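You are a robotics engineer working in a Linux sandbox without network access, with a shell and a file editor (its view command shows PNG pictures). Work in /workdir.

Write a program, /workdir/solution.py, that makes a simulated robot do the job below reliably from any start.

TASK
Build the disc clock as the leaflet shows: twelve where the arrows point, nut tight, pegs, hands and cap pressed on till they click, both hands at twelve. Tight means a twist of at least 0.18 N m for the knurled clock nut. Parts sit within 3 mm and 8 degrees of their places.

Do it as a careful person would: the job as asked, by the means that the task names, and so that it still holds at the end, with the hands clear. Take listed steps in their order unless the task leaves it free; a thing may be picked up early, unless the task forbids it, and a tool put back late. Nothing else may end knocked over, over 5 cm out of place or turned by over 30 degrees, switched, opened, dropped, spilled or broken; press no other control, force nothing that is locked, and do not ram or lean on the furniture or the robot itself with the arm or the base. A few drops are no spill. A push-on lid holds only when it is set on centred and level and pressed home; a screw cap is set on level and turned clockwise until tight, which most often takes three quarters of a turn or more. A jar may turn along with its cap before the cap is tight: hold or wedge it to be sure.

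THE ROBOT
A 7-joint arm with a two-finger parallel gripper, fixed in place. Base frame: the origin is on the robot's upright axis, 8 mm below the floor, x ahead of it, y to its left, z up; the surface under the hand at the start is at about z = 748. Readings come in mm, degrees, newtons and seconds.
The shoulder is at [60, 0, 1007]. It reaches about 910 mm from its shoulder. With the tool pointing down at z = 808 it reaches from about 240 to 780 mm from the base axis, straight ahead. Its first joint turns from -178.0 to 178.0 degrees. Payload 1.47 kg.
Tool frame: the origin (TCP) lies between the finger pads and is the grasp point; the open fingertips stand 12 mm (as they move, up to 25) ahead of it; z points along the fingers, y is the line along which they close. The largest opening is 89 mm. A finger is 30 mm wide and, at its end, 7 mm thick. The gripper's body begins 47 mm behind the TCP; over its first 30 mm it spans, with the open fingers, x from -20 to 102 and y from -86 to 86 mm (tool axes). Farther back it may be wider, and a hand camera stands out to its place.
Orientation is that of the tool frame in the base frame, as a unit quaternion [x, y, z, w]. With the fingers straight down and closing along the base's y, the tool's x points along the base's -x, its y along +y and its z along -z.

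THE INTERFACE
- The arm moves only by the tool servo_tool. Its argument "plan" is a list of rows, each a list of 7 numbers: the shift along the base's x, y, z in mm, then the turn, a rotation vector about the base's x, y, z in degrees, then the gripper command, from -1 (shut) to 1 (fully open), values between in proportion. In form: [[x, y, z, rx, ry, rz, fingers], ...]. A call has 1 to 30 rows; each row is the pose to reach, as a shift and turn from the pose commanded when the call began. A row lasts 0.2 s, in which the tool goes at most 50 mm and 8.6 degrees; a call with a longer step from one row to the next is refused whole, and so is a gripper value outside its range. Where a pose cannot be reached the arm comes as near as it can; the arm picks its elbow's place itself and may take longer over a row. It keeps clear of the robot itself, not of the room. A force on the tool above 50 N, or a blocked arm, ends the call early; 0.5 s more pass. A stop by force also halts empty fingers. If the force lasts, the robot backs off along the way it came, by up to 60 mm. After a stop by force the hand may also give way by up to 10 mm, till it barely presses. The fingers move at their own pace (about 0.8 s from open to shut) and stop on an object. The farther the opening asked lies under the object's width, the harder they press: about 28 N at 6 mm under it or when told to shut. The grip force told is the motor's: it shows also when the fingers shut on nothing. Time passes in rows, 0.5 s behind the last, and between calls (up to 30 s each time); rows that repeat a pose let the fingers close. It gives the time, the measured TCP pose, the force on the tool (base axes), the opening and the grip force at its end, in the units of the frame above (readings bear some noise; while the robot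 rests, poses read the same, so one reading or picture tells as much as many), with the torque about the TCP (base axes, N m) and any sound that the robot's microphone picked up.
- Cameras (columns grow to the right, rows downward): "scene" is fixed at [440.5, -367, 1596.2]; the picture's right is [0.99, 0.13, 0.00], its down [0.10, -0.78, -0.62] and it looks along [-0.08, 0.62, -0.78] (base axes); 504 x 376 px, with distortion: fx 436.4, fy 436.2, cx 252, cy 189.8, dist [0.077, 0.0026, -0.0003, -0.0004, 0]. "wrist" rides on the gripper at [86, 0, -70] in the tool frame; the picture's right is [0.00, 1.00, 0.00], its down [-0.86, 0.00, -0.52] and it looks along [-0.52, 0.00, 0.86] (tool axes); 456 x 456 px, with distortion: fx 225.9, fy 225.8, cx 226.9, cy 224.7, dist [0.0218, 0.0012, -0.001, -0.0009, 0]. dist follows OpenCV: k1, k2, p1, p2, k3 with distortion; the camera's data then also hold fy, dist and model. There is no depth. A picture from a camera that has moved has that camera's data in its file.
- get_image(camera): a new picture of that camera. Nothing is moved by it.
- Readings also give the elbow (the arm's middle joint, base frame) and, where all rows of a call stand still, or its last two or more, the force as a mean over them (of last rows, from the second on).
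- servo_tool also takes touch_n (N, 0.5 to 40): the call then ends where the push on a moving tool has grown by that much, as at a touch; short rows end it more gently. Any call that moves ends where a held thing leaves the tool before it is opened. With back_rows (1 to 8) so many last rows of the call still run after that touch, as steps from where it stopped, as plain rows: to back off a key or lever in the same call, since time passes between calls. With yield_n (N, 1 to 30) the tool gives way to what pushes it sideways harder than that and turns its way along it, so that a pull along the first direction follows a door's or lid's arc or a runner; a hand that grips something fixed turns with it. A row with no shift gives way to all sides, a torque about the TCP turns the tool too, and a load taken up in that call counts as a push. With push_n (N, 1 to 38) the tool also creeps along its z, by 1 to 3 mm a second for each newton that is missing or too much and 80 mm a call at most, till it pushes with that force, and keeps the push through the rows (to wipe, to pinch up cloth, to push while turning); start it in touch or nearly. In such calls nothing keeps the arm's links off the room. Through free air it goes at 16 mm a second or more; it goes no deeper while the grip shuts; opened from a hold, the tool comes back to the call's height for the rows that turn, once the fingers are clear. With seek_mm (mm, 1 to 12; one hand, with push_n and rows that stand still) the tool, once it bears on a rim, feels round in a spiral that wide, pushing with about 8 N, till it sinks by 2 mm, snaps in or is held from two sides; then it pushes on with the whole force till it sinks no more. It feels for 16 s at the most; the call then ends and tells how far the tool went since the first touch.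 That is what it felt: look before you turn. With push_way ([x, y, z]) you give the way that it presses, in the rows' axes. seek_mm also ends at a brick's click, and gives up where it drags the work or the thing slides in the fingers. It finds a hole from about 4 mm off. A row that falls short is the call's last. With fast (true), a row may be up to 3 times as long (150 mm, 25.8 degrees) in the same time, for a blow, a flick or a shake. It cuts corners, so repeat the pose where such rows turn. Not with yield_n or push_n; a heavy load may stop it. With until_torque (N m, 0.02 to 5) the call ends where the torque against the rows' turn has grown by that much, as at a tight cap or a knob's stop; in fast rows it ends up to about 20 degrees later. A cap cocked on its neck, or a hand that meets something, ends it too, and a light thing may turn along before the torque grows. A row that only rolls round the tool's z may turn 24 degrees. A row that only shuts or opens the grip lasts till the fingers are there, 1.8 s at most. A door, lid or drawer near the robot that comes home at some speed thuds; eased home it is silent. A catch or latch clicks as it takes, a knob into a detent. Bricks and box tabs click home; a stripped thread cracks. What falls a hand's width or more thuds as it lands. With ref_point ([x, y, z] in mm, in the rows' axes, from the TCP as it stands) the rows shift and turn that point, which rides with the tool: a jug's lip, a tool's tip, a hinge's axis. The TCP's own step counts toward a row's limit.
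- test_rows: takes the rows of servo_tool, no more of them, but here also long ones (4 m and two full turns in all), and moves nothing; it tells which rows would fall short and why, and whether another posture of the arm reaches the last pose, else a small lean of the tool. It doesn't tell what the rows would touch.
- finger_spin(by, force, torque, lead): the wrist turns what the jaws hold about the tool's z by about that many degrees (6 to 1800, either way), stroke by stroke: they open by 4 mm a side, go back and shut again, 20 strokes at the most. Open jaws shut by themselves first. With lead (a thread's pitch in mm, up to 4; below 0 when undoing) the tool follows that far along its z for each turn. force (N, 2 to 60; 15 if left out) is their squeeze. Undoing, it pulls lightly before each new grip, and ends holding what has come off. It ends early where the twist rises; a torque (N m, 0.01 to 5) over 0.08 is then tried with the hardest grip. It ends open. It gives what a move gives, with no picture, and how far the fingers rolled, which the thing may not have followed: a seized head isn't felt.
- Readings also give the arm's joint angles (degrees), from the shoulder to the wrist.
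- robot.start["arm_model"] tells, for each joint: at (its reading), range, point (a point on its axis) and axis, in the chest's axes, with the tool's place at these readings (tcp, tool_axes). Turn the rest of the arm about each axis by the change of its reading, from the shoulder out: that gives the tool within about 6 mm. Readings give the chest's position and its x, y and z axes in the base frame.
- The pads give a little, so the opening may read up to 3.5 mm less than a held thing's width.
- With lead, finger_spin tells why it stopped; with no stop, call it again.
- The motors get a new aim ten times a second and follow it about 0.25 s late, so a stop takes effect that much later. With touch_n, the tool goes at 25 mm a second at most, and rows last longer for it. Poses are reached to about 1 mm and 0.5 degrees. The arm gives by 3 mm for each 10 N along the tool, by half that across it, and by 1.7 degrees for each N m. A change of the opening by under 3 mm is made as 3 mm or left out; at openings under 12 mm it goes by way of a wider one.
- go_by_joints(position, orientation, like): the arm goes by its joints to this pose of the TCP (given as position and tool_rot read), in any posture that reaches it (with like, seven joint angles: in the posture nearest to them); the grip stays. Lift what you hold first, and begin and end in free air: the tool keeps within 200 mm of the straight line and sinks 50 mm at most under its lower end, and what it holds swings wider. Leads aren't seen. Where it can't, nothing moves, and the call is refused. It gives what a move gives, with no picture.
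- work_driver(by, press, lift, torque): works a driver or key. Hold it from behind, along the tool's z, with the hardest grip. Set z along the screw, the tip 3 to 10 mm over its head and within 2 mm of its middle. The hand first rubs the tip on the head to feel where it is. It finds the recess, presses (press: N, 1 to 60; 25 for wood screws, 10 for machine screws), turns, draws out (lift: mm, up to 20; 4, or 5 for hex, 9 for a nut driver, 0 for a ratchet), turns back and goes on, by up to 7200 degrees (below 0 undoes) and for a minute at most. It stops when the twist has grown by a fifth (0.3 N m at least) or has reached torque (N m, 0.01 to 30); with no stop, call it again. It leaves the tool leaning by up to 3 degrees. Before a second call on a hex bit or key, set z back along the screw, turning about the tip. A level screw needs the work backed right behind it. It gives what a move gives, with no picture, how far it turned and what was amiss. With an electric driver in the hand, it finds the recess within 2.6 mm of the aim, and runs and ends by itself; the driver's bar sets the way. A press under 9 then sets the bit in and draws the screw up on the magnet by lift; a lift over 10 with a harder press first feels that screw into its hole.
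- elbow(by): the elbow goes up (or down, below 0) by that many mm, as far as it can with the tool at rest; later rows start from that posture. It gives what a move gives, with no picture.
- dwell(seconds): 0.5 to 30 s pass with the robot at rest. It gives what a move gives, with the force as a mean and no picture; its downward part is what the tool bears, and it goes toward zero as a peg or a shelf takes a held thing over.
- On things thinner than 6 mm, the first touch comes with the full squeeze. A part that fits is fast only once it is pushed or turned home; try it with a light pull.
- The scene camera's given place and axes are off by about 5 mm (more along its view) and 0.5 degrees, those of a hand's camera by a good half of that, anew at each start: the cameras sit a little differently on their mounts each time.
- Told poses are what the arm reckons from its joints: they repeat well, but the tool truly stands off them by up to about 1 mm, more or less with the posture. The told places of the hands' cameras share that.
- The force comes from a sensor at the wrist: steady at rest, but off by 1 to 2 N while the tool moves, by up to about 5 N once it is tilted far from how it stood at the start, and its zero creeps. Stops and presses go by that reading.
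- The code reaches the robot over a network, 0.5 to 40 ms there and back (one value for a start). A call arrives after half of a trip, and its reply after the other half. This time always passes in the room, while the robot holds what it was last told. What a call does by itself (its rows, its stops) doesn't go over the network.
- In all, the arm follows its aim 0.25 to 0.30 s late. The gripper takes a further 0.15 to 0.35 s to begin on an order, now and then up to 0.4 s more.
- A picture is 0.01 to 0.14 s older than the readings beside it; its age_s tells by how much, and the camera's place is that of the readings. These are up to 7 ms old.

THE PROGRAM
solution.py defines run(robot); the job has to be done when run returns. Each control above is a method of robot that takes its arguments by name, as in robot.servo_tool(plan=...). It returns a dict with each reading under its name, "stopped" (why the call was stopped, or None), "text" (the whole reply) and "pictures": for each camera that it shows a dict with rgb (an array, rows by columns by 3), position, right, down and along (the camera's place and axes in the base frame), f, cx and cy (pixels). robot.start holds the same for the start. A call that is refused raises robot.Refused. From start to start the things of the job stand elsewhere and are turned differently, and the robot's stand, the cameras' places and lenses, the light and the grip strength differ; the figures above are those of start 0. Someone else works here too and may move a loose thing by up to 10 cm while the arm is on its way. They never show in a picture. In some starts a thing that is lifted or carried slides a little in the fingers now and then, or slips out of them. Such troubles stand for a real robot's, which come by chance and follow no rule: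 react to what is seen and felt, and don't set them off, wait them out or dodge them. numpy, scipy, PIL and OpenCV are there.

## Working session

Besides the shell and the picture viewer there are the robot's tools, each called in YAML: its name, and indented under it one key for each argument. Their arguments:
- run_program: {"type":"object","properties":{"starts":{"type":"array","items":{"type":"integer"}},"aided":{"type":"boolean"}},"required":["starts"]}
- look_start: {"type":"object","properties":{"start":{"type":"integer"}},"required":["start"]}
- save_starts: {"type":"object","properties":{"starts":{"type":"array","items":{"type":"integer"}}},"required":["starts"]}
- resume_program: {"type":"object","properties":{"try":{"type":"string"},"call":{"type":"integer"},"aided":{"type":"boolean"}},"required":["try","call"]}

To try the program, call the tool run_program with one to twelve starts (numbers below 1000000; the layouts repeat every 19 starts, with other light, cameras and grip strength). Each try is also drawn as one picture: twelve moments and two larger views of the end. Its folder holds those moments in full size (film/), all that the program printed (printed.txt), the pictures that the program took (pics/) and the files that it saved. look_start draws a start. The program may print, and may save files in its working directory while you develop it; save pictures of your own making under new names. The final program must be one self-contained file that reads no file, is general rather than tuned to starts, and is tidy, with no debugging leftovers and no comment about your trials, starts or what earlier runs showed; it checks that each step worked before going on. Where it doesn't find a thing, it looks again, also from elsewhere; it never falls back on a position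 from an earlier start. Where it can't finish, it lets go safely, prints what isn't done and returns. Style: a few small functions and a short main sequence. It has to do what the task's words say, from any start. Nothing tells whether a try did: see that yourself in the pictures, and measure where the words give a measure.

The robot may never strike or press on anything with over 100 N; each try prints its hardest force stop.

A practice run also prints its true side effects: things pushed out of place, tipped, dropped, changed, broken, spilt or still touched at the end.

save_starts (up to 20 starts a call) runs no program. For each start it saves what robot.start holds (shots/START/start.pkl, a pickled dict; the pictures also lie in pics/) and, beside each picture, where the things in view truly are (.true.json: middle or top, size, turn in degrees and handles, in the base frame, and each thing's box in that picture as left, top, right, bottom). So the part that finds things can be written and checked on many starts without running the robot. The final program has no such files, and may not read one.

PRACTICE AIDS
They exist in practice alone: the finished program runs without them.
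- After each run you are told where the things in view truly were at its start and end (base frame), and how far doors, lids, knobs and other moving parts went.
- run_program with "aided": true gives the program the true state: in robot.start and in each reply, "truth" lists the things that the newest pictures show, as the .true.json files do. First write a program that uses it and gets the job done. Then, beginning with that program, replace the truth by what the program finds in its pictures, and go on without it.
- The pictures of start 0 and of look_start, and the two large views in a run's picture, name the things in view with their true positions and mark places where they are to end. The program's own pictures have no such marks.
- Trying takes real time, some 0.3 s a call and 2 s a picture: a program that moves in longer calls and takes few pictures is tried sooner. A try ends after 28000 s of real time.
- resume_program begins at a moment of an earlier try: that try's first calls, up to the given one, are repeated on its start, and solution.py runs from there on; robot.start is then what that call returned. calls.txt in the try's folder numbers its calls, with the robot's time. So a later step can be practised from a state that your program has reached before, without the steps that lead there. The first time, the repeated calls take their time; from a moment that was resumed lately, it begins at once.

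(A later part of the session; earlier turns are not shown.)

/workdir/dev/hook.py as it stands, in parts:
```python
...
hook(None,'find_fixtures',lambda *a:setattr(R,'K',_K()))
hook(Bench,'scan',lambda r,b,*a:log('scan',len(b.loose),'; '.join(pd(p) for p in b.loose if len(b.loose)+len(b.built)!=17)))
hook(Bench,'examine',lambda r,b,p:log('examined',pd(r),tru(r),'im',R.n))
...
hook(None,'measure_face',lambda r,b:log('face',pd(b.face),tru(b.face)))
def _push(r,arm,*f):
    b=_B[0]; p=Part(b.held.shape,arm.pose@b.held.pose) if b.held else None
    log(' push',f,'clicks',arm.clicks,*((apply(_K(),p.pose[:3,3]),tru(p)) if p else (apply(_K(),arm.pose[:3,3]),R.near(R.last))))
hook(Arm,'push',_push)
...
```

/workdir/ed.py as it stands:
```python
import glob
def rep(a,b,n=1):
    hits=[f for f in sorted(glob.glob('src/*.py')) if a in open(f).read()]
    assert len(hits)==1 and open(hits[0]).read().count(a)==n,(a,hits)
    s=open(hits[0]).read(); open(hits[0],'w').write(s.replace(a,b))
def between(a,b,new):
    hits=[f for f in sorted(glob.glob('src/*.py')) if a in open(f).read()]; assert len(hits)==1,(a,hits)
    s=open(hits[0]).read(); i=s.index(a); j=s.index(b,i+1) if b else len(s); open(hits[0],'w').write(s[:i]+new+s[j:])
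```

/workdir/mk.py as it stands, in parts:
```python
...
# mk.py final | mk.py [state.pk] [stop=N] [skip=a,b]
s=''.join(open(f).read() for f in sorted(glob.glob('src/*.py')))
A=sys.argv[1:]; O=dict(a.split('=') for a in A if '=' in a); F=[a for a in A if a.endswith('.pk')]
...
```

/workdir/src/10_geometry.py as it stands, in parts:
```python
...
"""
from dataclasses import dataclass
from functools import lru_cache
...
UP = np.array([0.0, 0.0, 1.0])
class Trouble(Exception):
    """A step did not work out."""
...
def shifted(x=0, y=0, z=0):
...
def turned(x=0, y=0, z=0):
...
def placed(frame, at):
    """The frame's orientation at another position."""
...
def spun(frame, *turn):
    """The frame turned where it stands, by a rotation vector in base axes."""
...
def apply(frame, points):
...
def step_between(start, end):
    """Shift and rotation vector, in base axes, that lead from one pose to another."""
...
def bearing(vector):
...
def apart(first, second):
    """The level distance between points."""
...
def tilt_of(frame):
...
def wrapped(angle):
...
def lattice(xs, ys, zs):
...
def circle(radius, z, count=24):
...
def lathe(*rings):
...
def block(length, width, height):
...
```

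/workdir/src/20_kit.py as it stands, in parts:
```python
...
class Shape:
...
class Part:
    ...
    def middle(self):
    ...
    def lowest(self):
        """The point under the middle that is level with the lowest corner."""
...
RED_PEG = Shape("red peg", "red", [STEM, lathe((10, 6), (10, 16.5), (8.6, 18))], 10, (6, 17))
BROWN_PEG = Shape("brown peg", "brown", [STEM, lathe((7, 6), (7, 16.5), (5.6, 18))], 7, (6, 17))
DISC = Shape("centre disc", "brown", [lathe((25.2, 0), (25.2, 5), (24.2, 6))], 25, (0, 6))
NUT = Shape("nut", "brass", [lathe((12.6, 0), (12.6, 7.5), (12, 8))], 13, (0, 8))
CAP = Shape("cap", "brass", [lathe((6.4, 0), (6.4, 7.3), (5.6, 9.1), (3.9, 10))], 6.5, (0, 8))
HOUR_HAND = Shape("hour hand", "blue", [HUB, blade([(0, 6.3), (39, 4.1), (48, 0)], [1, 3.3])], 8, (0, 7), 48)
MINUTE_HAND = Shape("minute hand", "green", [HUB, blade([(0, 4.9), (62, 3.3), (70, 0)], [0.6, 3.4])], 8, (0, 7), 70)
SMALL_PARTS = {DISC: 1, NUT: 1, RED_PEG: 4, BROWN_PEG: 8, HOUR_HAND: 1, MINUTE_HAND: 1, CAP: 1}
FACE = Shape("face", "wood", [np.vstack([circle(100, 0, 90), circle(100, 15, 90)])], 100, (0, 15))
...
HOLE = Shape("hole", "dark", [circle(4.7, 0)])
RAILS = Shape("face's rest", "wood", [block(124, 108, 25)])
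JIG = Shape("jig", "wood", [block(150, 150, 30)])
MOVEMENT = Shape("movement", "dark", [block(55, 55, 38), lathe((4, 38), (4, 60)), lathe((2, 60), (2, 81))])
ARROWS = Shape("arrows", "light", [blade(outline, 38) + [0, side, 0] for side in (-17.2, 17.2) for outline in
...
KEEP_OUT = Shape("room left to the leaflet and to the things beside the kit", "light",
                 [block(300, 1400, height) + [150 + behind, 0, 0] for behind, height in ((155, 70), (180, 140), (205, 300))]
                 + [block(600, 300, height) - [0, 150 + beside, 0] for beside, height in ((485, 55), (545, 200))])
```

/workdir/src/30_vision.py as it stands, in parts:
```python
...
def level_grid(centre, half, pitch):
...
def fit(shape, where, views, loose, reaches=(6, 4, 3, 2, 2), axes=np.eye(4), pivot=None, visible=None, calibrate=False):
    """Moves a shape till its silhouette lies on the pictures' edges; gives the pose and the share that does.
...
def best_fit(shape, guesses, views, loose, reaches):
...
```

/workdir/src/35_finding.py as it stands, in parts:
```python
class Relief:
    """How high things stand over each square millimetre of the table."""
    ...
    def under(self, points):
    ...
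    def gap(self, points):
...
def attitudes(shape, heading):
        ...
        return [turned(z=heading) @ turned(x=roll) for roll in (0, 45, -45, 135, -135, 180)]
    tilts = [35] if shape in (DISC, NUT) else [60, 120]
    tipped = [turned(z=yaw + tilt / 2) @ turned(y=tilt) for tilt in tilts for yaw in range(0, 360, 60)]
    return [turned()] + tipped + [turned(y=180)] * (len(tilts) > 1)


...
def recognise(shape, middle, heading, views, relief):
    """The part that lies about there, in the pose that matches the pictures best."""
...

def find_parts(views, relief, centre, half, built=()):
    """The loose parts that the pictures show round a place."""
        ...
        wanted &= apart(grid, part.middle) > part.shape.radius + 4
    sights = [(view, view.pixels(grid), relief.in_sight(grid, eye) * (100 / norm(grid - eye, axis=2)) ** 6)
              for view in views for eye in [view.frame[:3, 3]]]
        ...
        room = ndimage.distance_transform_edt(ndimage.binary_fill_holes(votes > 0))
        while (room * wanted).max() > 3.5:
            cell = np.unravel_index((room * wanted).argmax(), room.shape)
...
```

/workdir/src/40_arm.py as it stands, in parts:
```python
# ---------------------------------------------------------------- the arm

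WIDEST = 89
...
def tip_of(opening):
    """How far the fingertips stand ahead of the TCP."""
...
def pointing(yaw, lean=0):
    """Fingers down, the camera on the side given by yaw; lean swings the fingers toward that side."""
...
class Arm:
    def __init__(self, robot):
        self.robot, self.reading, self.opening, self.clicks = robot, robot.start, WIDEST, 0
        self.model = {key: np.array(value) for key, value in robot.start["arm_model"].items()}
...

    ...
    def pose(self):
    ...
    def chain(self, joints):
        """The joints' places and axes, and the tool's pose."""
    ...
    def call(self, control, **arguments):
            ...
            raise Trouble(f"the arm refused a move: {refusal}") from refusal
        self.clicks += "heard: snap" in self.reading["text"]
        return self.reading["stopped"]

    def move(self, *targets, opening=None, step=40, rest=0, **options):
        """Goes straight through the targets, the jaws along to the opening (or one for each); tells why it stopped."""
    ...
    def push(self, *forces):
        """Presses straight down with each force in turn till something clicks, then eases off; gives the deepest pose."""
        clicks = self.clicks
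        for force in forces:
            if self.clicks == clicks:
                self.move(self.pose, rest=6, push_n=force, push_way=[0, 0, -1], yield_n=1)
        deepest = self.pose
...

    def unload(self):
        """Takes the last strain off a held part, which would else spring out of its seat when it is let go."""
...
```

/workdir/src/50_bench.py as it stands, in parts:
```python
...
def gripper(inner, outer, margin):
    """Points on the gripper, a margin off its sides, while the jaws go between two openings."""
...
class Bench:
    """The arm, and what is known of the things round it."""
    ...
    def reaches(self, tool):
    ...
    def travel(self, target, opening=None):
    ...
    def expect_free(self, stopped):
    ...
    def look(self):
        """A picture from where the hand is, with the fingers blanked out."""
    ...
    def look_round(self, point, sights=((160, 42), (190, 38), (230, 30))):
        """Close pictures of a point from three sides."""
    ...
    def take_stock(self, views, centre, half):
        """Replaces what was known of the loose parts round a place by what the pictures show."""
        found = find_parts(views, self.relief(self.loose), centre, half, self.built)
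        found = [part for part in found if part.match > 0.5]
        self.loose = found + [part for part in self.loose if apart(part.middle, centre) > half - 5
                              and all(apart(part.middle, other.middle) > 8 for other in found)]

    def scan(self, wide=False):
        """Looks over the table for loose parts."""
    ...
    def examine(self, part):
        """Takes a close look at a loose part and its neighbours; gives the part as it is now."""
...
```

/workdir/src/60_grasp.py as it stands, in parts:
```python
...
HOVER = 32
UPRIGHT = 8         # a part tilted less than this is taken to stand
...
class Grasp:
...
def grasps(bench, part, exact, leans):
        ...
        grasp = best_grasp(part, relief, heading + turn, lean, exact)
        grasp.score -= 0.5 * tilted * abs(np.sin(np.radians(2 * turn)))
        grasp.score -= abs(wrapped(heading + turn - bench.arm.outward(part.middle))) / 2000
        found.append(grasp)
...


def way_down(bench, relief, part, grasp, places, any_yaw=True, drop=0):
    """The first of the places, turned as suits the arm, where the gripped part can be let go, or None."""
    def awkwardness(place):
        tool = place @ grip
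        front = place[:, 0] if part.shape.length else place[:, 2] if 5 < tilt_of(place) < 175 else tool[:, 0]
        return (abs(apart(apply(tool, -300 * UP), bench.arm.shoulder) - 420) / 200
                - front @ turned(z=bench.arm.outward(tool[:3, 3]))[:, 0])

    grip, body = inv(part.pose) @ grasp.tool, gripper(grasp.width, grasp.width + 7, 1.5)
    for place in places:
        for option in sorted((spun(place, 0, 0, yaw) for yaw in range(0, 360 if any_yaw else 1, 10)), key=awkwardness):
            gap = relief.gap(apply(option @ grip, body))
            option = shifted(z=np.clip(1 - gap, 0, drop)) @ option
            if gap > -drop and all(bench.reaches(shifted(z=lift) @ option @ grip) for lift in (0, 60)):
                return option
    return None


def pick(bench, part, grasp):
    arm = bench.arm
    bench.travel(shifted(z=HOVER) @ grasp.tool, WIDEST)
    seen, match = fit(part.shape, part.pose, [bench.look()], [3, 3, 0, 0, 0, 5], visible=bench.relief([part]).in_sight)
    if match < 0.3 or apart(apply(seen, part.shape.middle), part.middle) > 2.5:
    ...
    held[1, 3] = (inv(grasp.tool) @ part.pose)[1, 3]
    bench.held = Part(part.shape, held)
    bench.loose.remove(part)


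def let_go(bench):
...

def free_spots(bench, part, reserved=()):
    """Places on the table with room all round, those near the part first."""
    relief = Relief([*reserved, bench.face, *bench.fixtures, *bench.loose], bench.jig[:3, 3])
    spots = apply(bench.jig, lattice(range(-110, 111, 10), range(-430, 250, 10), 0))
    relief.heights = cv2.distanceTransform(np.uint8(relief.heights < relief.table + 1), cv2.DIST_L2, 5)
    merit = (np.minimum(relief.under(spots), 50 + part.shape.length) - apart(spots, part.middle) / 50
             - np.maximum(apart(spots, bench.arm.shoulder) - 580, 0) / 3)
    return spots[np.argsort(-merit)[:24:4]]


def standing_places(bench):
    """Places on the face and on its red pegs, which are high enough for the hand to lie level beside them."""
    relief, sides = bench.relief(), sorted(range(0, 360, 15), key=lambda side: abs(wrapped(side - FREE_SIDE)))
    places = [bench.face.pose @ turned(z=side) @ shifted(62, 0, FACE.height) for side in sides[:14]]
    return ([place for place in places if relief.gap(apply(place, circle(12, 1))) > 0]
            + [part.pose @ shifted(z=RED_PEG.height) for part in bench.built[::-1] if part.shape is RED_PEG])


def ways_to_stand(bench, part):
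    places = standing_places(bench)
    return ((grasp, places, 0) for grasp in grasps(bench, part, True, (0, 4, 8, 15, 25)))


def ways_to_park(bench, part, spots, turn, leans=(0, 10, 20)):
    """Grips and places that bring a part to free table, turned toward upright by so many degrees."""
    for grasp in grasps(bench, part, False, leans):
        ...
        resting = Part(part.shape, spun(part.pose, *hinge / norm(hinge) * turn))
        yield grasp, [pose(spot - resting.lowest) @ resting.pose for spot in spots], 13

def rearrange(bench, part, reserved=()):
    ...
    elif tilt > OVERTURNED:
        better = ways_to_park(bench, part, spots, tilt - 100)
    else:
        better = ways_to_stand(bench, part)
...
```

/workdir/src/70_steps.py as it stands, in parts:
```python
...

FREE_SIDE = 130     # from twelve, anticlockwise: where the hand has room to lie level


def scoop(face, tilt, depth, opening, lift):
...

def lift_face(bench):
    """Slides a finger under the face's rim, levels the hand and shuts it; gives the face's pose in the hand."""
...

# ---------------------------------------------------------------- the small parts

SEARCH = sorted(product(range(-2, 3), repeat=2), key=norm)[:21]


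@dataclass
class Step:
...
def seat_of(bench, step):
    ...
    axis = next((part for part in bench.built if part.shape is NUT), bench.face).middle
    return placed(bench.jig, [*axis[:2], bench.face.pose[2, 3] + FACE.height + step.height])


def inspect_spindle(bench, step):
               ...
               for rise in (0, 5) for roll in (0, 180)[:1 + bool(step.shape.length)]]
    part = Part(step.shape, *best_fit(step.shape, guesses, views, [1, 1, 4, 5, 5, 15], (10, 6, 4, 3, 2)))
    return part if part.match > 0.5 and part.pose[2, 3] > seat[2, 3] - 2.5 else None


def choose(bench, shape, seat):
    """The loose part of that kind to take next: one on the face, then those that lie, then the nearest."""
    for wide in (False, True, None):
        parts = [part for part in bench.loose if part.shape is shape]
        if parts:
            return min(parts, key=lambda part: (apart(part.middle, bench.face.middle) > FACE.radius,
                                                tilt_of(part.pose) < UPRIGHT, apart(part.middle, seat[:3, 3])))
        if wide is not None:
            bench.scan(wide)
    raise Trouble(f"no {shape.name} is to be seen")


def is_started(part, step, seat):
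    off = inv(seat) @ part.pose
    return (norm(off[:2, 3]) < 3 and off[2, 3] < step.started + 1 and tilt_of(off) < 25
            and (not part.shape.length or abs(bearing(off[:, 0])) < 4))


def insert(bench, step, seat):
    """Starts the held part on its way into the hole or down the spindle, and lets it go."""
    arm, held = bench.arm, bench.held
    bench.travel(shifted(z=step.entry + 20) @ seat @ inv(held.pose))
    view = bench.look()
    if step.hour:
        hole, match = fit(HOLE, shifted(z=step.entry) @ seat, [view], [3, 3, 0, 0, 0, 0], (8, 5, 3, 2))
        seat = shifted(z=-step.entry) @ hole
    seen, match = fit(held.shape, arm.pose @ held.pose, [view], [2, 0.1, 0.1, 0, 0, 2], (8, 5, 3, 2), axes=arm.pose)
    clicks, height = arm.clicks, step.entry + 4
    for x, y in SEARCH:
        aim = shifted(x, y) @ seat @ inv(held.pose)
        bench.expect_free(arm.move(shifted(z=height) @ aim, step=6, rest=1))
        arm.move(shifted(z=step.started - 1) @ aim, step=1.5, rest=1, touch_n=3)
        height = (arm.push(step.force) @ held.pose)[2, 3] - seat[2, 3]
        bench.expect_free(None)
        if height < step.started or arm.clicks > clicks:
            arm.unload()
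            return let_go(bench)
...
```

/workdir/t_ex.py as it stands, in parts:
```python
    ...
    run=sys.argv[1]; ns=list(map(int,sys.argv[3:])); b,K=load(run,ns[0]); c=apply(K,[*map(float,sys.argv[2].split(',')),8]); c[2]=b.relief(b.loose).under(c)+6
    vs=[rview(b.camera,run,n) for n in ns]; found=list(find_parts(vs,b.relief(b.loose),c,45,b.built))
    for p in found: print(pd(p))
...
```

```bash
cd /workdir && for d in runs/022* runs/024* runs/025*; do echo -n "$d: "; grep -E '^===|^ push \([0-9]*,\)' $d/log.txt | awk '/^===/{if(n)printf "%s:%d ",name,n; name=substr($3,4,3); n=0; next}{n++} END{if(n)printf "%s:%d",name,n; print ""}'; done; ./L 025_start29 170 | sed -n '/red peg., 12/,/red peg., 9/p'
```

```text
runs/022_start1: cen:2 nut:1 red:1 red:1 red:1 red:1 bro:1 bro:2 bro:1 bro:2 bro:1 bro:1 bro:4 bro:1 hou:1 
runs/022_start5: 
runs/024_start1: min:1 cap:1
runs/025_start21: cen:1 
runs/025_start22: cen:1 nut:1
runs/025_start24: cen:1 nut:1
runs/025_start25: 
runs/025_start26: cen:1 nut:1
runs/025_start27: 
runs/025_start29: cen:1 nut:1 red:1 red:1 red:1 red:5 
runs/025_start30: 
runs/025_start32: cen:1 nut:1
runs/025_start33: cen:1 nut:1 red:1 red:23
runs/025_start35: cen:1 nut:1
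runs/025_start37: 
=== mount [('red peg', 12)] call 157 cpu 13 real 631
examined red peg [425.1 -25.1  17.8] t0 y88 m0.99 <true[ 0.9 -0.4 -0.6] t0> im 163
 fit pick red peg [-0.   0.2 -0. ] [ 0.  -0.  -1.1] m0.86
picked sc1.16 o12 lean0 w19.6 at [-0.4  0.  20.5] <true[ 0.9 -0.4 -0.6] t0>
 fit insert hole [-0.4 -0.  -0. ]  m0.96
 fit insert red peg [ 0.3  0.3 -0. ]  m0.46
 push (11,) clicks 1 [255.3  82.6  40.8] <true[ 1.3  0.5 -0.1] t0>
let go red peg [255.3  82.6  52.3] t0 y80 m1.00 <true[ 1.3  0.5 -0.1] t0>
=== mount [('red peg', 3)] call 176 cpu 14 real 665
examined red peg [469.3  13.6  12. ] t0 y177 m0.80 <true[0.1 0.3 0.2] t0> im 184
 fit pick red peg [-0.1 -0.3  0. ] [ 0.   0.  -0.6] m0.73
picked sc1.10 o12 lean0 w19.9 at [-6.1 -0.  19.2] <true[1.3 0.2 0.2] t0>
 fit insert hole [-0.  -0.7 -0. ]  m0.93
 fit insert red peg [-0.1 -0.4 -0. ]  m0.43
 push (11,) clicks 1 [337.3  -2.3  42.8] <true[ 1.3  0.2 -0.1] t2>
let go red peg [337.3  -2.3  54.3] t0 y160 m1.00 <true[ 1.3  0.2 -0.1] t2>
 fit top_of red peg [-0.   0.1 -0.3] [ 0.3 -2.6 -0. ] m0.83
 push (12, 17, 23, 30, 38) clicks 2 [336.5  -4.   81.5] <red p [338.6  -3.1  48.7] in[ 1.6  1.7 32.8] tilt 0/0>
=== mount [('red peg', 6)] call 207 cpu 16 real 716
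examined red peg [525.  -25.2  17.8] t0 y91 m0.99 <true[ 0.3  0.3 -0.6] t0> im 215
 fit pick red peg [ 0.1 -0.  -0. ] [-0. -0.  1.] m0.91
picked sc1.16 o12 lean0 w19.9 at [-0.2 -0.  20.7] <true[ 0.5  0.1 -0.6] t0>
 fit insert hole [-3.2  0.2  0. ]  m0.98
 fit insert red peg [ 0.  0. -0.]  m0.58
 push (11,) clicks 2 [252.5 -84.   43.3] <true[-0.   0.9 -0.6] t2>
let go red peg [252.5 -84.1  54.8] t0 y130 m1.00 <true[ 1.   0.8 -0.6] t2>
 fit top_of red peg [ 0.  -0.1 -0.1] [-0.6  0.9  0. ] m0.89
 push (12, 17, 23, 30, 38) clicks 3 [251.9 -86.1  82.1] <red p [253.5 -83.2  48.7] in[ 3.4  0.9 33.4] tilt 0/1>
=== mount [('red peg', 9)] call 239 cpu 17 real 782
```

```bash
cd /workdir && cat > e3.py <<'E'
from ed import *
# finder
rep('MOVEMENT = Shape("movement", "dark", [block(55, 55, 38), lathe((4, 38), (4, 60)), lathe((2, 60), (2, 81))])',
    'MOVEMENT = Shape("movement", "brass", [block(55, 55, 38), lathe((4, 38), (4, 60)), lathe((2, 60), (2, 81))], 12)')
rep('''    tilts = [35] if shape in (DISC, NUT) else [60, 120]
''','''    tilts = [35, 90] if shape in (DISC, NUT) else [60, 120]
''')
rep('[turned(y=180)] * (len(tilts) > 1)','[turned(y=180)] * (shape not in (DISC, NUT))')
between('def find_parts(','    sights = [','''def find_parts(views, relief, centre, half, fixed):
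    """The loose parts that the pictures show round a place, among the fixed things."""
    grid = level_grid(centre, half + 40, 1)
    grid[..., 2] = relief.under(grid) + 8
    bounds = Relief([thing for thing in fixed if thing.shape is KEEP_OUT], np.r_[centre[:2], relief.table])
    inside = (abs(grid - centre)[..., :2].max(2) < half) & (bounds.under(grid) < relief.table + 1)
''')
between('        while (room * wanted).max() > 3.5:','# -------','''        wanted = np.all([inside] + [apart(grid, thing.middle) > thing.shape.radius + 4
                                    for thing in fixed if thing.shape.colour == colour], 0)
        while (room * wanted).max() > 3.5:
            cell = np.unravel_index((room * wanted).argmax(), room.shape)
            spot, distance = grid[cell], apart(grid, grid[cell])
            shapes = sorted((shape for shape in SMALL_PARTS if shape.colour == colour),
                            key=lambda shape: abs(0.9 * shape.radius - room[cell]))
            part = Part(shapes[0], pose(spot), 0)
            if room[cell] >= room[distance < 3].max():
                heading = bearing(grid[(room > 0) & (distance < 40)].mean(0) - spot)
                for shape in shapes:
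                    if part.match < 0.6:
                        part = max(part, recognise(shape, spot, heading, views, relief), key=lambda part: part.match)
            if part.match > 0.5 and all(norm(part.middle - thing.middle) > 6 for thing in fixed):
                yield part
            room[distance < part.shape.radius + part.shape.length + 5] = 0


''')
rep('''        found = find_parts(views, self.relief(self.loose), centre, half, self.built)
        found = [part for part in found if part.match > 0.5]
''','''        found = list(find_parts(views, self.relief(self.loose), centre, half, self.fixtures + self.built))
''')
# clicks
rep('self.robot, self.reading, self.opening, self.clicks = robot, robot.start, WIDEST, 0','self.robot, self.reading, self.opening, self.clicked = robot, robot.start, WIDEST, False')
rep('self.clicks += "heard','self.clicked |= "heard')
rep('''        clicks = self.clicks
        for force in forces:
            if self.clicks == clicks:
''','''        for force in forces:
            if not self.clicked:
''')
# grasps
rep('''        grasp.score -= 0.5 * tilted * abs(np.sin(np.radians(2 * turn)))
''','''        grasp.score -= tilted * abs(np.sin(np.radians(turn)) if part.shape in (DISC, NUT) else np.sin(np.radians(2 * turn)) / 2)
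''')
between('def way_down(','def pick(','''def way_down(bench, relief, part, grasp, places, any_yaw=True, drop=0):
    """The first of the places, turned as suits the arm, where the gripped part can be let go, or None."""
    def fall(place):
        return max(-relief.gap(apply(place @ grip, body)), 0)

    def awkwardness(place):
        tool = place @ grip
        front = place[:, 0] if part.shape.length else place[:, 2] if 5 < tilt_of(place) < 175 else tool[:, 0]
        return (fall(place) + abs(apart(apply(tool, -300 * UP), bench.arm.shoulder) - 420) / 200
                - front @ turned(z=bench.arm.outward(tool[:3, 3]))[:, 0])

    grip, body = inv(part.pose) @ grasp.tool, gripper(grasp.width, grasp.width + 7, 1.5)
    for place in places:
        options = [spun(place, 0, 0, yaw) for yaw in range(0, 360 if any_yaw else 1, 10)]
        for option in sorted((option for option in options if fall(option) <= drop), key=awkwardness):
            option = shifted(z=fall(option)) @ option
            if all(bench.reaches(shifted(z=lift) @ option @ grip) for lift in (0, 60)):
                return option
    return None


''')
between('def free_spots(','def ways_to_stand(','''def free_spots(bench, part, reserved=()):
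    """Places on the table with room all round, and more of it toward tall things; those near the part first."""
    relief = Relief([*reserved, bench.face, *bench.fixtures, *bench.loose], bench.jig[:3, 3])
    spots = apply(bench.jig, lattice(range(-110, 111, 10), range(-430, 250, 10), 0))
    relief.heights = np.minimum(*[cv2.distanceTransform(np.uint8(relief.heights < relief.table + height), cv2.DIST_L2, 5) - extra
                                  for height, extra in ((1, 0), (22, 20))])
    merit = (np.minimum(relief.under(spots), 50 + part.shape.length) - apart(spots, part.middle) / 50
             - np.maximum(apart(spots, bench.arm.shoulder) - 580, 0) / 3)
    return spots[np.argsort(-merit)[:24:4]]


def places_on_face(bench):
    """Free places on the face, which is high enough for the hand to lie level beside it."""
    relief, sides = bench.relief(), sorted(range(0, 360, 15), key=lambda side: abs(wrapped(side - FREE_SIDE)))
    places = [bench.face.pose @ turned(z=side) @ shifted(radius, 0, FACE.height) for radius in (62, 48) for side in sides]
    return [place for place in places if relief.gap(apply(place, circle(12, 1))) > 0]


''')
rep('''    places = standing_places(bench)
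''','''    places = places_on_face(bench) + [peg.pose @ shifted(z=RED_PEG.height) for peg in bench.built[::-1] if peg.shape is RED_PEG]
''')
rep('spots, turn, leans=(0, 10, 20)):','spots, turn, leans=(0, 10, 20), drop=13):')
rep('for spot in spots], 13','for spot in spots], drop')
rep('bring a part to free table,','bring a part to a free spot,')
rep('''        better = ways_to_park(bench, part, spots, tilt - 100)
''','''        better = chain(ways_to_park(bench, part, [place[:3, 3] for place in places_on_face(bench)], tilt - 90, (0, 4), 2),
                       ways_to_park(bench, part, spots, tilt - 100))
''')
rep('''    bench.held = Part(part.shape, held)
''','''    bench.held, arm.clicked = Part(part.shape, held), False
''')
# face
between('def lift_face(','# ---------------------------------------------------------------- the small','''def draw_out(arm, face):
    """Draws the lower finger out from under the face."""
    away = pose(50 * (face @ turned(z=FREE_SIDE))[:3, 0]) @ arm.pose
    if arm.move(away, step=4):
        arm.move(away, step=4)


def lift_face(bench):
    """Slides a finger under the face's rim, levels the hand and shuts it; gives the face's pose in the hand."""
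    arm, face = bench.arm, bench.face.pose
    outward = (face @ turned(z=FREE_SIDE))[:3, 0]
    bench.travel(pose(45 * outward) @ scoop(face, 31, 23, 34, -1.5), 34)
    if not arm.move(scoop(face, 31, 23, 34, -1.5), step=8, rest=2):
        arm.move(scoop(face, 30, 23, 34, 4), pose(-3 * outward) @ scoop(face, 10, 23, 20, 29), opening=[34, 20], step=4, rest=2)
        if abs(arm.grip(0) - FACE.height) < 4:
            arm.move(scoop(face, 0, 23, 15, 70), step=10, rest=2)
            return inv(scoop(face, 0, 23, 15, 0)) @ face
        arm.move(scoop(face, 31, 23, 34, -1.5), opening=34, step=4, rest=2)
    draw_out(arm, face)
    raise Trouble("the fingers missed the face")


def release_face(bench, held, place):
    """Lets the face, which hangs just over its place, tip onto it."""
    arm = bench.arm
    lift, depth = (inv(place) @ arm.pose @ held)[2, 3], FACE.radius - norm(apply(inv(held), 25 * UP)[:2])
    arm.move(scoop(place, 3, depth, 20, lift), opening=20, rest=3)
    arm.move(scoop(place, 13, depth, 26, 13), opening=26, step=2, rest=1)
    draw_out(arm, place)
    bench.face.pose = place


def lower_face(bench, held, seat):
    """Brings the face down over the spindle, or else back to where it lay."""
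    arm = bench.arm
    for x, y in SEARCH:
        aim = shifted(2 * x, 2 * y) @ seat
        for height in (64, 58):
            if arm.reading["width"] < FACE.height - 4:
                raise Trouble("the face slipped out")
            held = inv(arm.pose) @ fit(FACE, arm.pose @ held, [bench.look()], [8, 8, 1, 1, 1, 0], (12, 8, 5, 3, 2))[0]
            arm.move(shifted(z=height) @ aim @ inv(held), step=20, rest=3)
        arm.move(shifted(z=22) @ aim @ inv(held), step=2, rest=2, touch_n=4)
        if (inv(seat) @ arm.pose @ held)[2, 3] < 27:
            return release_face(bench, held, aim)
        arm.move(shifted(z=64) @ aim @ inv(held), step=10, rest=2)
    arm.move(*[shifted(z=height) @ bench.face.pose @ inv(held) for height in (70, 27)], step=15, rest=2)
    release_face(bench, held, bench.face.pose)
    raise Trouble("the face does not go over the spindle")


def is_mounted(bench, seat):
    return (abs(step_between(seat, measure_face(bench))) < [4, 4, 2.5, 1.5, 1.5, 5]).all()


def mount_face(bench, attempt):
    seat = bench.jig @ shifted(z=JIG.height)
    clear_the_way(bench)
    if not is_mounted(bench, seat):
        lower_face(bench, lift_face(bench), seat)
        if not is_mounted(bench, seat):
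            raise Trouble("the face does not sit on the movement")


''')
rep('SEARCH = sorted(product(range(-2, 3), repeat=2), key=norm)[:21]\n\n\n','')
rep('''room to lie level
''','''room to lie level
SEARCH = [(0, 0), (1, 0), (-1, 0), (0, 1), (0, -1)]
''')
rep('''    return placed(bench.jig, [*axis[:2], bench.face.pose[2, 3] + FACE.height + step.height])
''','''    return pose([*axis[:2], bench.face.pose[2, 3] + FACE.height + step.height], (0, 0, bearing(bench.face.pose[:, 0])))
''')
between('    part = Part(step.shape, *best_fit(step.shape, guesses',None,'''    part = Part(step.shape, *best_fit(step.shape, guesses, views, [1, 1, 4, 5, 5, 15], (10, 6, 4, 3, 2)))
    if part.match < 0.5 or part.pose[2, 3] < seat[2, 3] - 2.5:
        return None
    bench.loose = [part] + [other for other in bench.loose if other.shape is not step.shape]
    return part


def inspect_peg(bench, peg):
    """Looks how a peg stands in its hole once it is let go; gives it if it is there."""
    bench.travel(placed(pointing(bearing(bench.arm.pose[:, 0])), peg.middle + (HOVER + 20) * UP), WIDEST)
    seen, match = fit(peg.shape, peg.pose, [bench.look()], [0.3, 0.3, 0.5, 15, 15, 0], (10, 6, 4, 3, 2), pivot=2 * UP)
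    if match < 0.4:
        return None
    peg.pose = seen
    return peg


def choose(bench, shape, seat, attempt):
    """The loose part of that kind to take next: one on the face, then those that lie, then the nearest."""
    for wide in (False, True, None):
        parts = [part for part in bench.loose if part.shape is shape]
        parts = [part for part in parts if apart(part.middle, bench.face.middle) < FACE.radius] or parts
        if parts:
            parts.sort(key=lambda part: (tilt_of(part.pose) < UPRIGHT, apart(part.middle, seat[:3, 3])))
            return parts[attempt // 2 % len(parts)]
        if wide is not None:
            bench.scan(wide)
    raise Trouble(f"no {shape.name} is to be seen")


def is_within(part, seat, height):
    """Whether the part stands no more than so high over its seat, in line with it."""
    if part is None:
        return False
    off = inv(seat) @ part.pose
    return norm(off[:2, 3]) < 3 and off[2, 3] < height and tilt_of(off) < 25 and not (part.shape.length and abs(bearing(off[:, 0])) > 4)


def find_hole(bench, view, seat):
    """A peg's seat as the picture shows it. The clock turns a little in its jig as the pegs go in."""
    hole, match = fit(HOLE, shifted(z=6) @ seat, [view], [3, 3, 0, 0, 0, 0], (12, 8, 5, 3, 2))
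    if match < 0.5:
        return seat
    turn = bearing(hole[:3, 3] - bench.face.middle) - bearing(seat[:3, 3] - bench.face.middle)
    bench.face.pose = spun(bench.face.pose, 0, 0, wrapped(turn))
    return shifted(z=-6) @ hole


def insert(bench, step, seat):
    """Starts the held part on its way into the hole or down the spindle, and lets it go."""
    arm, held = bench.arm, bench.held
    bench.travel(shifted(z=step.entry + 20) @ seat @ inv(held.pose))
    view = bench.look()
    if step.hour:
        seat = find_hole(bench, view, seat)
    seen, match = fit(held.shape, arm.pose @ held.pose, [view], [3, 0.1, 0.1, 0, 0, 2], (12, 8, 5, 3, 2), axes=arm.pose)
    if match > 0.4 and apart(seen[:3, 3], (arm.pose @ held.pose)[:3, 3]) > 2.5:
        held.pose = inv(arm.pose) @ seen
    height = step.entry + 4
    for x, y in SEARCH:
        aim = shifted(x, y) @ seat @ inv(held.pose)
        bench.expect_free(arm.move(shifted(z=height) @ aim, step=6, rest=1))
        arm.move(shifted(z=step.started - 1) @ aim, step=1.5, rest=1, touch_n=3)
        height = (arm.push(step.force) @ held.pose)[2, 3] - seat[2, 3]
        bench.expect_free(None)
        if height < step.started or arm.clicked:
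            arm.unload()
            return let_go(bench)
        arm.move(shifted(z=4) @ arm.pose, rest=1)
        height = (arm.pose @ held.pose)[2, 3] - seat[2, 3]
    raise Trouble(f"the {held.shape.name} does not go on")


def tighten(bench, nut, seat):
    arm = bench.arm
    tool = placed(pointing(arm.outward(nut.middle)), [*nut.middle[:2], seat[2, 3] + tip_of(26) + 3.5])
    for _ in range(5):
        bench.travel(shifted(z=8) @ tool, 36)
        arm.move(tool, step=4)
        arm.call("finger_spin", by=900, force=15, torque=0.25, lead=0.75)
        if "torque asked" in arm.reading["text"]:
            return
    raise Trouble("the nut does not get tight")


def press(bench, part):
    """Presses a part home with the fingertips, which stand astride the spindle where that sticks out."""
    arm, opening, top = bench.arm, 9 if part.shape.length else 0, apply(part.pose, part.shape.height * UP)
    tool = placed(pointing(bearing(arm.pose[:, 0])), top + tip_of(opening) * UP)
    bench.travel(shifted(z=6) @ tool, opening)
    arm.move(shifted(z=-3) @ tool, step=2, touch_n=2)
    if tilt_of(part.pose) > 4 and part.shape in (RED_PEG, BROWN_PEG):
        righted = pose((apply(part.pose, 2 * UP) - top) * [1, 1, 0]) @ arm.pose
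        arm.move(arm.pose, arm.pose, arm.pose, righted, step=1, rest=2, push_n=3, push_way=[0, 0, -1])
    arm.push(12, 17, 23, 30, 38)
    if opening:
        arm.grip(20)
    if not arm.clicked:
        raise Trouble(f"the {part.shape.name} did not click")


def fetch(bench, part, seat):
    """Takes the part upright, once it has been stood up or moved as needed; gives the seat, turned to suit the grip."""
    for _ in range(5):
        if tilt_of(part.pose) < UPRIGHT:
            part.pose, relief = pose(part.middle - part.shape.middle, (0, 0, bearing(part.pose[:, 0]))), bench.relief([part])
            for grasp in grasps(bench, part, True, (0, 6, 12)):
                place = way_down(bench, relief, part, grasp, [shifted(z=1) @ seat], not part.shape.length)
                if place is not None:
                    pick(bench, part, grasp)
                    return shifted(z=-1) @ place
        part = bench.examine(rearrange(bench, part))
    raise Trouble(f"the {part.shape.name} cannot be set upright")


def mount(bench, attempt, step):
    part = None if step.hour else inspect_spindle(bench, step)
    arm, seat = bench.arm, seat_of(bench, step)
    part = part or bench.examine(choose(bench, step.shape, seat, attempt))
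    if not is_within(part, seat, step.started + 4) or attempt % 3 == 2 and not arm.clicked and step.shape is not NUT:
        part = insert(bench, step, fetch(bench, part, seat))
        if not arm.clicked:
            part = inspect_peg(bench, part) if step.hour else inspect_spindle(bench, step)
            if not is_within(part, seat_of(bench, step), step.started + 4):
                raise Trouble(f"the {step.shape.name} did not stay in line with its seat")
    if step.shape is NUT:
        tighten(bench, part, seat)
        part = inspect_spindle(bench, step)
    if step.shape in (DISC, NUT):
        measure_face(bench)
        if not is_within(part, seat_of(bench, step), 2):
            raise Trouble(f"the {step.shape.name} is not down on its seat")
    elif not arm.clicked:
        press(bench, part)
    bench.loose.remove(part)
    bench.built.append(Part(step.shape, seat_of(bench, step)))
    arm.clicked = False


STEPS = ([Step(DISC, 0, 35, 2, 4), Step(NUT, 6, 29, 6, 3)]
         + [Step(RED_PEG, -6, 6, 4, 10, hour) for hour in (12, 3, 6, 9)]
         + [Step(BROWN_PEG, -6, 6, 4, 10, hour) for hour in (1, 2, 11, 4, 10, 5, 7, 8)]
         + [Step(HOUR_HAND, 15, 20, 5.5, 10), Step(MINUTE_HAND, 22.5, 12.5, 7, 10), Step(CAP, 30, 5, 3, 10)])


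# ---------------------------------------------------------------- the job

def put_aside(bench):
    if bench.held:
        part = Part(bench.held.shape, bench.arm.pose @ bench.held.pose)
        grasp = Grasp(bench.arm.pose, round(bench.arm.reading["width"]), 0, 0)
        hanging = Part(part.shape, pointing(0) @ bench.held.pose)
        places = [pose(spot - way.lowest) @ way.pose for way in (part, hanging) for spot in free_spots(bench, part)]
        place = way_down(bench, bench.relief(), part, grasp, places, drop=13)
        if place is None:
            raise Trouble(f"there is no room to put the {part.shape.name} down")
        set_down(bench, place)


def persist(action, bench, *arguments, tries=8):
    """Tries a step till it works; between the tries it empties the hand and looks for parts that went astray."""
    for attempt in range(tries):
        try:
            put_aside(bench)
            if attempt and action is not survey and len(bench.loose + bench.built) != len(STEPS):
                bench.scan(wide=attempt > 1)
            return action(bench, attempt, *arguments)
        except Trouble:
            if attempt == tries - 1:
                raise


def check_clock(bench):
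    views = bench.look_round(bench.face.middle + 45 * UP, [(200, 25), (240, 25)])
    for step, part in zip(STEPS, bench.built):
        seen, match = fit(part.shape, part.pose, views, [3, 3, 3, 0, 0, 10], (8, 5, 3, 2), visible=bench.relief([part]).in_sight)
        if match > 0.4 and not is_within(Part(part.shape, seen), seat_of(bench, step), 3):
            print(f"The {part.shape.name} looks out of place.")


def build(bench):
    persist(survey, bench, tries=4)
    persist(mount_face, bench, tries=4)
    for step in STEPS:
        persist(mount, bench, step)
    check_clock(bench)


def give_up(bench, trouble):
    left = [step.shape.name for step in STEPS[len(bench.built):]]
    print(f"Stopped, as {trouble}. Not mounted: {', '.join(left)}.")
    with suppress(Trouble):
        put_aside(bench)
    with suppress(Trouble):
        bench.arm.grip(min(bench.arm.reading["width"] + 8, WIDEST))
        bench.arm.move(shifted(z=80) @ bench.arm.pose, step=10)


def run(robot):
    bench = Bench(robot)
    try:
        build(bench)
    except Trouble as trouble:
        give_up(bench, trouble)
''')
rep('from dataclasses import','from contextlib import suppress\nfrom dataclasses import')
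E
python e3.py && sed -i "s/'clicks',arm.clicks/'CLICK'*arm.clicked/; s/def _push(r,arm,\*f):/def _push(r,arm,*f):/; s/p=Part(b.held.shape,arm.pose@b.held.pose) if b.held else None/p=Part(b.held.shape,arm.pose@b.held.pose) if b.held else None; f=(*f[:1],round(float(r[2,3]-arm.pose[2,3]),1))/" dev/hook.py && sed -i "s/hook(Bench,'scan',lambda r,b,\*a:/hook(Bench,'scan',lambda r,b,*a,**k:/" dev/hook.py && sed -i 's/c,45,b.built))/c,45,b.fixtures+b.built))/' t_ex.py && grep -n find_parts t_*.py; cat t_find.py t_close.py
```

```text
exec(open('t_common.py').read())
for s in map(int,sys.argv[1:]):
    t0=time.time(); cam,face,fx,rel=world(s); V=views(cam,s,'zone'); o=[]; seen=[]; ms=[]
    for part,m in [(p,p.match) for p in find_parts(V,rel,fx[2].pose[:3,3],330)]:
        d,t,c=describe(s,part,m)
        k=apply(inv(kitframe(s)),c)
        if k[0]>730 or k[1]>170: continue
        if t is None or shape_of(t) is not part.shape: o.append('EXTRA '+d)
        else:
            seen.append(t); ms.append(m)
            if abs(t['tilt']-tilt_of(part.pose))>10 or norm(c-t['centre'])>3: o.append(f"BAD {d} true t{t['tilt']} e{norm(c-t['centre']):.1f}")
    for t in truth(s):
        if not any(np.allclose(t['centre'],u['centre']) for u in seen) and 'face' not in t['name']: o.append(f"MISSED {t['name']} {apply(inv(kitframe(s)),t['centre']).round()}")
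    print(s,f'{time.time()-t0:.0f}s min {min(ms):.2f}','; '.join(o))
exec(open('t_common.py').read())
for s in map(int,sys.argv[1:]):
    t0=time.time(); cam,face,fx,rel=world(s); P=views(cam,s,'peg'); o=[]; TR=views(cam,s,'tray')
    sets=[]
    for k in range(0,len(P),2):
        V=P[k:k+2]; T=V[0].told@inv(TC); c=apply(T,np.array([86,0,-70])+175*np.array([-.53,0,.848])); sets.append((V,c,25))
    sets.append((TR,fx[3].pose[:3,3],110))
    for V,c,h in sets:
      for part,m in [(p,p.match) for p in find_parts(V,rel,c,h)]:
        d,t,c=describe(s,part,m)
        if t is None or shape_of(t) is not part.shape: o.append(f'?{part.shape.name[:3]} t{tilt_of(part.pose):.0f} {m:.2f}')
        else: o.append(('BAD' if abs(t['tilt']-tilt_of(part.pose))>8 or norm(c-t['centre'])>2.5 else '')+f"{part.shape.name[:3]} t{tilt_of(part.pose):.0f}/{t['tilt']} e{norm(c-t['centre']):.1f} {m:.2f}")
    print(s,'; '.join(o))Traceback (most recent call last):
  File "/workdir/e3.py", line 16, in <module>
    between('        while (room * wanted).max() > 3.5:','# -------','''        wanted = np.all([inside] + [apart(grid, thing.middle) > thing.shape.radius + 4
    ~~~~~~~^^^^^^^^^^^^^^^^^^^^^^^^^^^^^^^^^^^^^^^^^^^^^^^^^^^^^^^^^^^^^^^^^^^^^^^^^^^^^^^^^^^^^^^^^^^^^^^^^^^^^^^^^^^^^^^^^^^^^^^^^^^^^^^^^^^^^^^^^^^^^^^^^^^
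                                        for thing in fixed if thing.shape.colour == colour], 0)
                                        ^^^^^^^^^^^^^^^^^^^^^^^^^^^^^^^^^^^^^^^^^^^^^^^^^^^^^^^
    ...<15 lines>...
    
    
    ''')
    ^^^^
  File "/workdir/ed.py", line 8, in between
    s=open(hits[0]).read(); i=s.index(a); j=s.index(b,i+1) if b else len(s); open(hits[0],'w').write(s[:i]+new+s[j:])
                                            ~~~~~~~^^^^^^^
ValueError: substring not found
```

```bash
cd /workdir && cat > ed.py <<'E'
# transactional edits: nothing is written unless the whole script succeeds
import glob,atexit,sys
S={f:open(f).read() for f in sorted(glob.glob('src/*.py'))}; ok=[True]; skip=[int(sys.argv[1]) if len(sys.argv)>1 else 0]
def _h(t,v,tb): ok[0]=False; print('EDIT FAILED line',tb.tb_lineno,t.__name__,str(v)[:200])
sys.excepthook=_h
def _f(a,n=1):
    hits=[f for f in S if a in S[f]]; assert len(hits)==1 and S[hits[0]].count(a)==n,(a,hits); return hits[0]
def rep(a,b,n=1):
    skip[0]-=1
    if skip[0]<0: f=_f(a,n); S[f]=S[f].replace(a,b)
def between(a,b,new):
    skip[0]-=1
    if skip[0]>=0: return
    f=_f(a); s=S[f]; i=s.index(a); j=s.find(b,i+1) if b else -1
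    if b and j<0: print('note: to end of file for',a[:30])
    S[f]=s[:i]+new+(s[j:] if j>=0 else '')
@atexit.register
def _w():
    if ok[0]:
        for f in S: open(f,'w').write(S[f])
E
python e3.py 4 && sed -i "s/'clicks',arm.clicks/'CLICK'*arm.clicked/; s/p=Part(b.held.shape,arm.pose@b.held.pose) if b.held else None/p=Part(b.held.shape,arm.pose@b.held.pose) if b.held else None; f=(*f[:1],round(float(r[2,3]-arm.pose[2,3]),1))/" dev/hook.py && sed -i "s/hook(Bench,'scan',lambda r,b,\*a:/hook(Bench,'scan',lambda r,b,*a,**k:/" dev/hook.py && sed -i 's/c,45,b.built))/c,45,b.fixtures+b.built))/' t_ex.py && sed -i 's/pose\[:3,3\],330)/pose[:3,3],330,fx)/' t_find.py && sed -i 's/rel,c,h)/rel,c,h,fx)/' t_close.py && time bash TF
```

```text
note: to end of file for         while (room * wanted).
1 5s min 0.72 BAD brown peg [ 675 -145   11] t126 m0.84 true t90 e4.6; ; BAD hour hand [526  80  19] t11 m0.87 true t0 e1.6; 
2 5s min 0.72 ; 
3 5s min 0.75 EXTRA cap [483  75  12] t90 m0.80; 
4 4s min 0.71 BAD brown peg [ 635 -120    9] t75 m0.81 true t90 e1.6; ; 
5 5s min 0.76 BAD brown peg [ 231 -170    8] t75 m0.85 true t90 e1.0; BAD brown peg [575 -74  20] t180 m0.78 true t0 e5.4; ; BAD hour hand [528  83  18] t11 m0.88 true t0 e1.2; 
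6 5s min 0.72 BAD brown peg [ 607 -141    8] t77 m0.74 true t90 e2.3; ; 
7 5s min 0.64 ; 
8 4s min 0.78 ; 
9 5s min 0.72 ; MISSED long green minute hand [570.  95.  17.]
10 5s min 0.73 ; BAD hour hand [540 102  10] t11 m0.89 true t0 e1.3; 
11 5s min 0.74 ; 
12 5s min 0.77 BAD brown peg [ 630 -153    8] t112 m0.82 true t90 e1.9; ; 
13 5s min 0.80 ; 
14 5s min 0.66 BAD brown peg [394 -52  11] t162 m0.66 true t180 e1.9; ; 
15 5s min 0.62 ; 
16 4s min 0.64 ; 
17 4s min 0.80 BAD brown peg [ 636 -155   10] t54 m0.80 true t90 e4.0; ; 
18 4s min 0.63 ; 
19 4s min 0.75 ; 
1;2;3;?cap t90 0.73;4;5;6;7;8;9;10;11;BADnut t25/36 e1.8 0.90;?min t137 0.77;12;13;BADred t175/0 e6.1 0.90;?min t10 0.90;14;BADhou t28/38 e1.5 0.81;15;BADhou t42/54 e0.9 0.80;16;17;BADhou t30/39 e1.3 0.85;18;BADred t140/43 e7.9 0.74;BADred t90/90 e3.1 0.81;BADhou t36/46 e1.2 0.77;19;
real	1m1.385s
user	1m56.145s
sys	0m1.372s
```

```bash
cd /workdir && cat > t_fuzz.py <<'E'
exec(open('t_common.py').read())
class Fake: pass
def pick(bench,part,grasp):
    global G; G=grasp; bench.loose.remove(part); bench.held=Part(part.shape,inv(grasp.tool)@part.pose); TR.append(f'sc{grasp.score:.2f}')
def set_down(bench,place):
    sh=bench.held.shape; bench.held=None; t=tilt_of(place)
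    if sh.length or sh in (DISC,NUT):
        if t<80: place=placed(turned(z=bearing(place[:,0])),place[:3,3])
    elif 60<t<130: h=np.cross(place[:3,2],UP); place=spun(place,*h/norm(h)*(t-90))
    p=Part(sh,place); p.pose=shifted(z=bench.relief().under(p.middle)-p.lowest[2])@p.pose; bench.loose.append(p); TR.append(f'->{apply(K,p.middle).round().astype(int)}t{tilt_of(p.pose):.0f}'); return p
Bench.examine=lambda b,p:p
def setup(s):
    global K
    r=Fake(); r.start=pickle.load(open(f'shots/{s}/start.pkl','rb')); b=Bench(r); K=inv(kitframe(s))
    cam,face,fx,rel=world(s); b.camera=cam; b.jig=fx[0].pose; b.fixtures=fx+[Part(RAILS,face@shifted(z=-25))]; b.face=Part(FACE,face)
    b.take_stock(views(cam,s,'zone'),fx[2].pose[:3,3],330); b.face=Part(FACE,b.jig@shifted(z=30.7)); return b
def case(b,L,s,n):
    global TR
    rng=np.random.default_rng([s,n]); k=rng.integers(17); b.loose=list(L); b.built=[]; TR=[]
    for step in STEPS[:k+1]:
        seat=seat_of(b,step); part=choose(b,step.shape,seat,0); b.loose.remove(part)
        if step is not STEPS[k]: b.built.append(Part(step.shape,seat))
    rel=b.relief(); sh=step.shape
    while 1:
        u=rng.random(); c=part.middle*u+seat[:3,3]*(1-u)+rng.normal(0,25,3) if n%2 else part.middle+rng.uniform(-70,70,3)
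        att=turned(z=rng.uniform(0,360))@(turned(x=rng.choice([0,0,180])) if sh.length else turned() if sh in (DISC,NUT) else turned(y=rng.choice([90,90,90,180,0 if sh is CAP else 90])))
        p=Part(sh,placed(att,c)); pts=apply(p.pose,sh.points); h=rel.under(pts); kk=apply(K,p.middle)
        if np.ptp(h)==0 and h[0]<rel.table+50 and kk[1]>-190: break
    p.pose=shifted(z=h[0]-p.lowest[2])@p.pose; b.loose.append(p)
    return p,seat,f'{s}/{n} step{k} {sh.name} {apply(K,p.middle).round().astype(int)} t{tilt_of(p.pose):.0f} y{bearing((K@p.pose)[:,0 if sh.length else 2]):.0f}'
if sys.argv[0]=='t_fuzz.py':
  for s in map(int,sys.argv[1:]):
    b=setup(s); L=list(b.loose)
    for n in range(16):
        p,seat,o=case(b,L,s,n); t0=time.time()
        try: fetch(b,p,seat); print('ok',o,*TR,f'{time.time()-t0:.0f}s',flush=True)
        except Trouble as e: print('FAIL',o,*TR,e,f'{time.time()-t0:.0f}s',flush=True)
E
(python t_fuzz.py `seq 1 9` > /tmp/fa 2>&1 &) ; (python t_fuzz.py `seq 10 19` > /tmp/fb 2>&1 &) ; sleep 60; cat /tmp/fa /tmp/fb | head -12; python mk.py
```

```text
ok 1/0 step8 brown peg [ 653 -105    8] t90 y-5 sc0.92 ->[211 -43  58]t0 sc1.16 1s
ok 1/1 step8 brown peg [475 -12  19] t90 y90 sc1.07 ->[211 -43  58]t0 sc1.16 1s
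ok 1/2 step10 brown peg [452 -78  19] t90 y101 sc1.40 ->[666 -84   8]t90 sc1.09 ->[211 -43  58]t0 sc1.16 2s
ok 1/3 step7 brown peg [430 -45  19] t90 y9 sc0.91 ->[211 -43  58]t0 sc1.16 1s
ok 1/4 step10 brown peg [494 -82  18] t180 y-173 sc0.94 ->[213 -27  53]t90 sc0.61 ->[172   1  70]t0 sc1.16 2s
ok 1/5 step14 hour hand [505  97  10] t0 y103 sc0.89 ->[655  20   4]t0 sc1.00 1s
ok 1/6 step12 brown peg [474 -14  19] t90 y92 sc1.07 ->[211 -43  58]t0 sc1.16 1s
ok 1/7 step13 brown peg [415 -98  19] t90 y179 sc1.03 ->[201 -30  58]t0 sc1.16 1s
ok 1/8 step0 centre disc [364  97   4] t0 y0 sc0.67 1s
ok 1/9 step4 red peg [375 -32   7] t180 y70 sc0.49 ->[ 115 -109    7]t180 sc1.18 ->[225 -48  56]t90 sc0.91 ->[201 -30  58]t0 sc1.16 5s
ok 1/10 step3 red peg [491 -50  18] t180 y-169 sc1.18 ->[215 -48  56]t90 sc1.05 ->[195 -15  58]t0 sc1.16 2s
FAIL 1/11 step15 minute hand [536  96  10] t0 y172 the minute hand cannot be taken where it lies 0s
```

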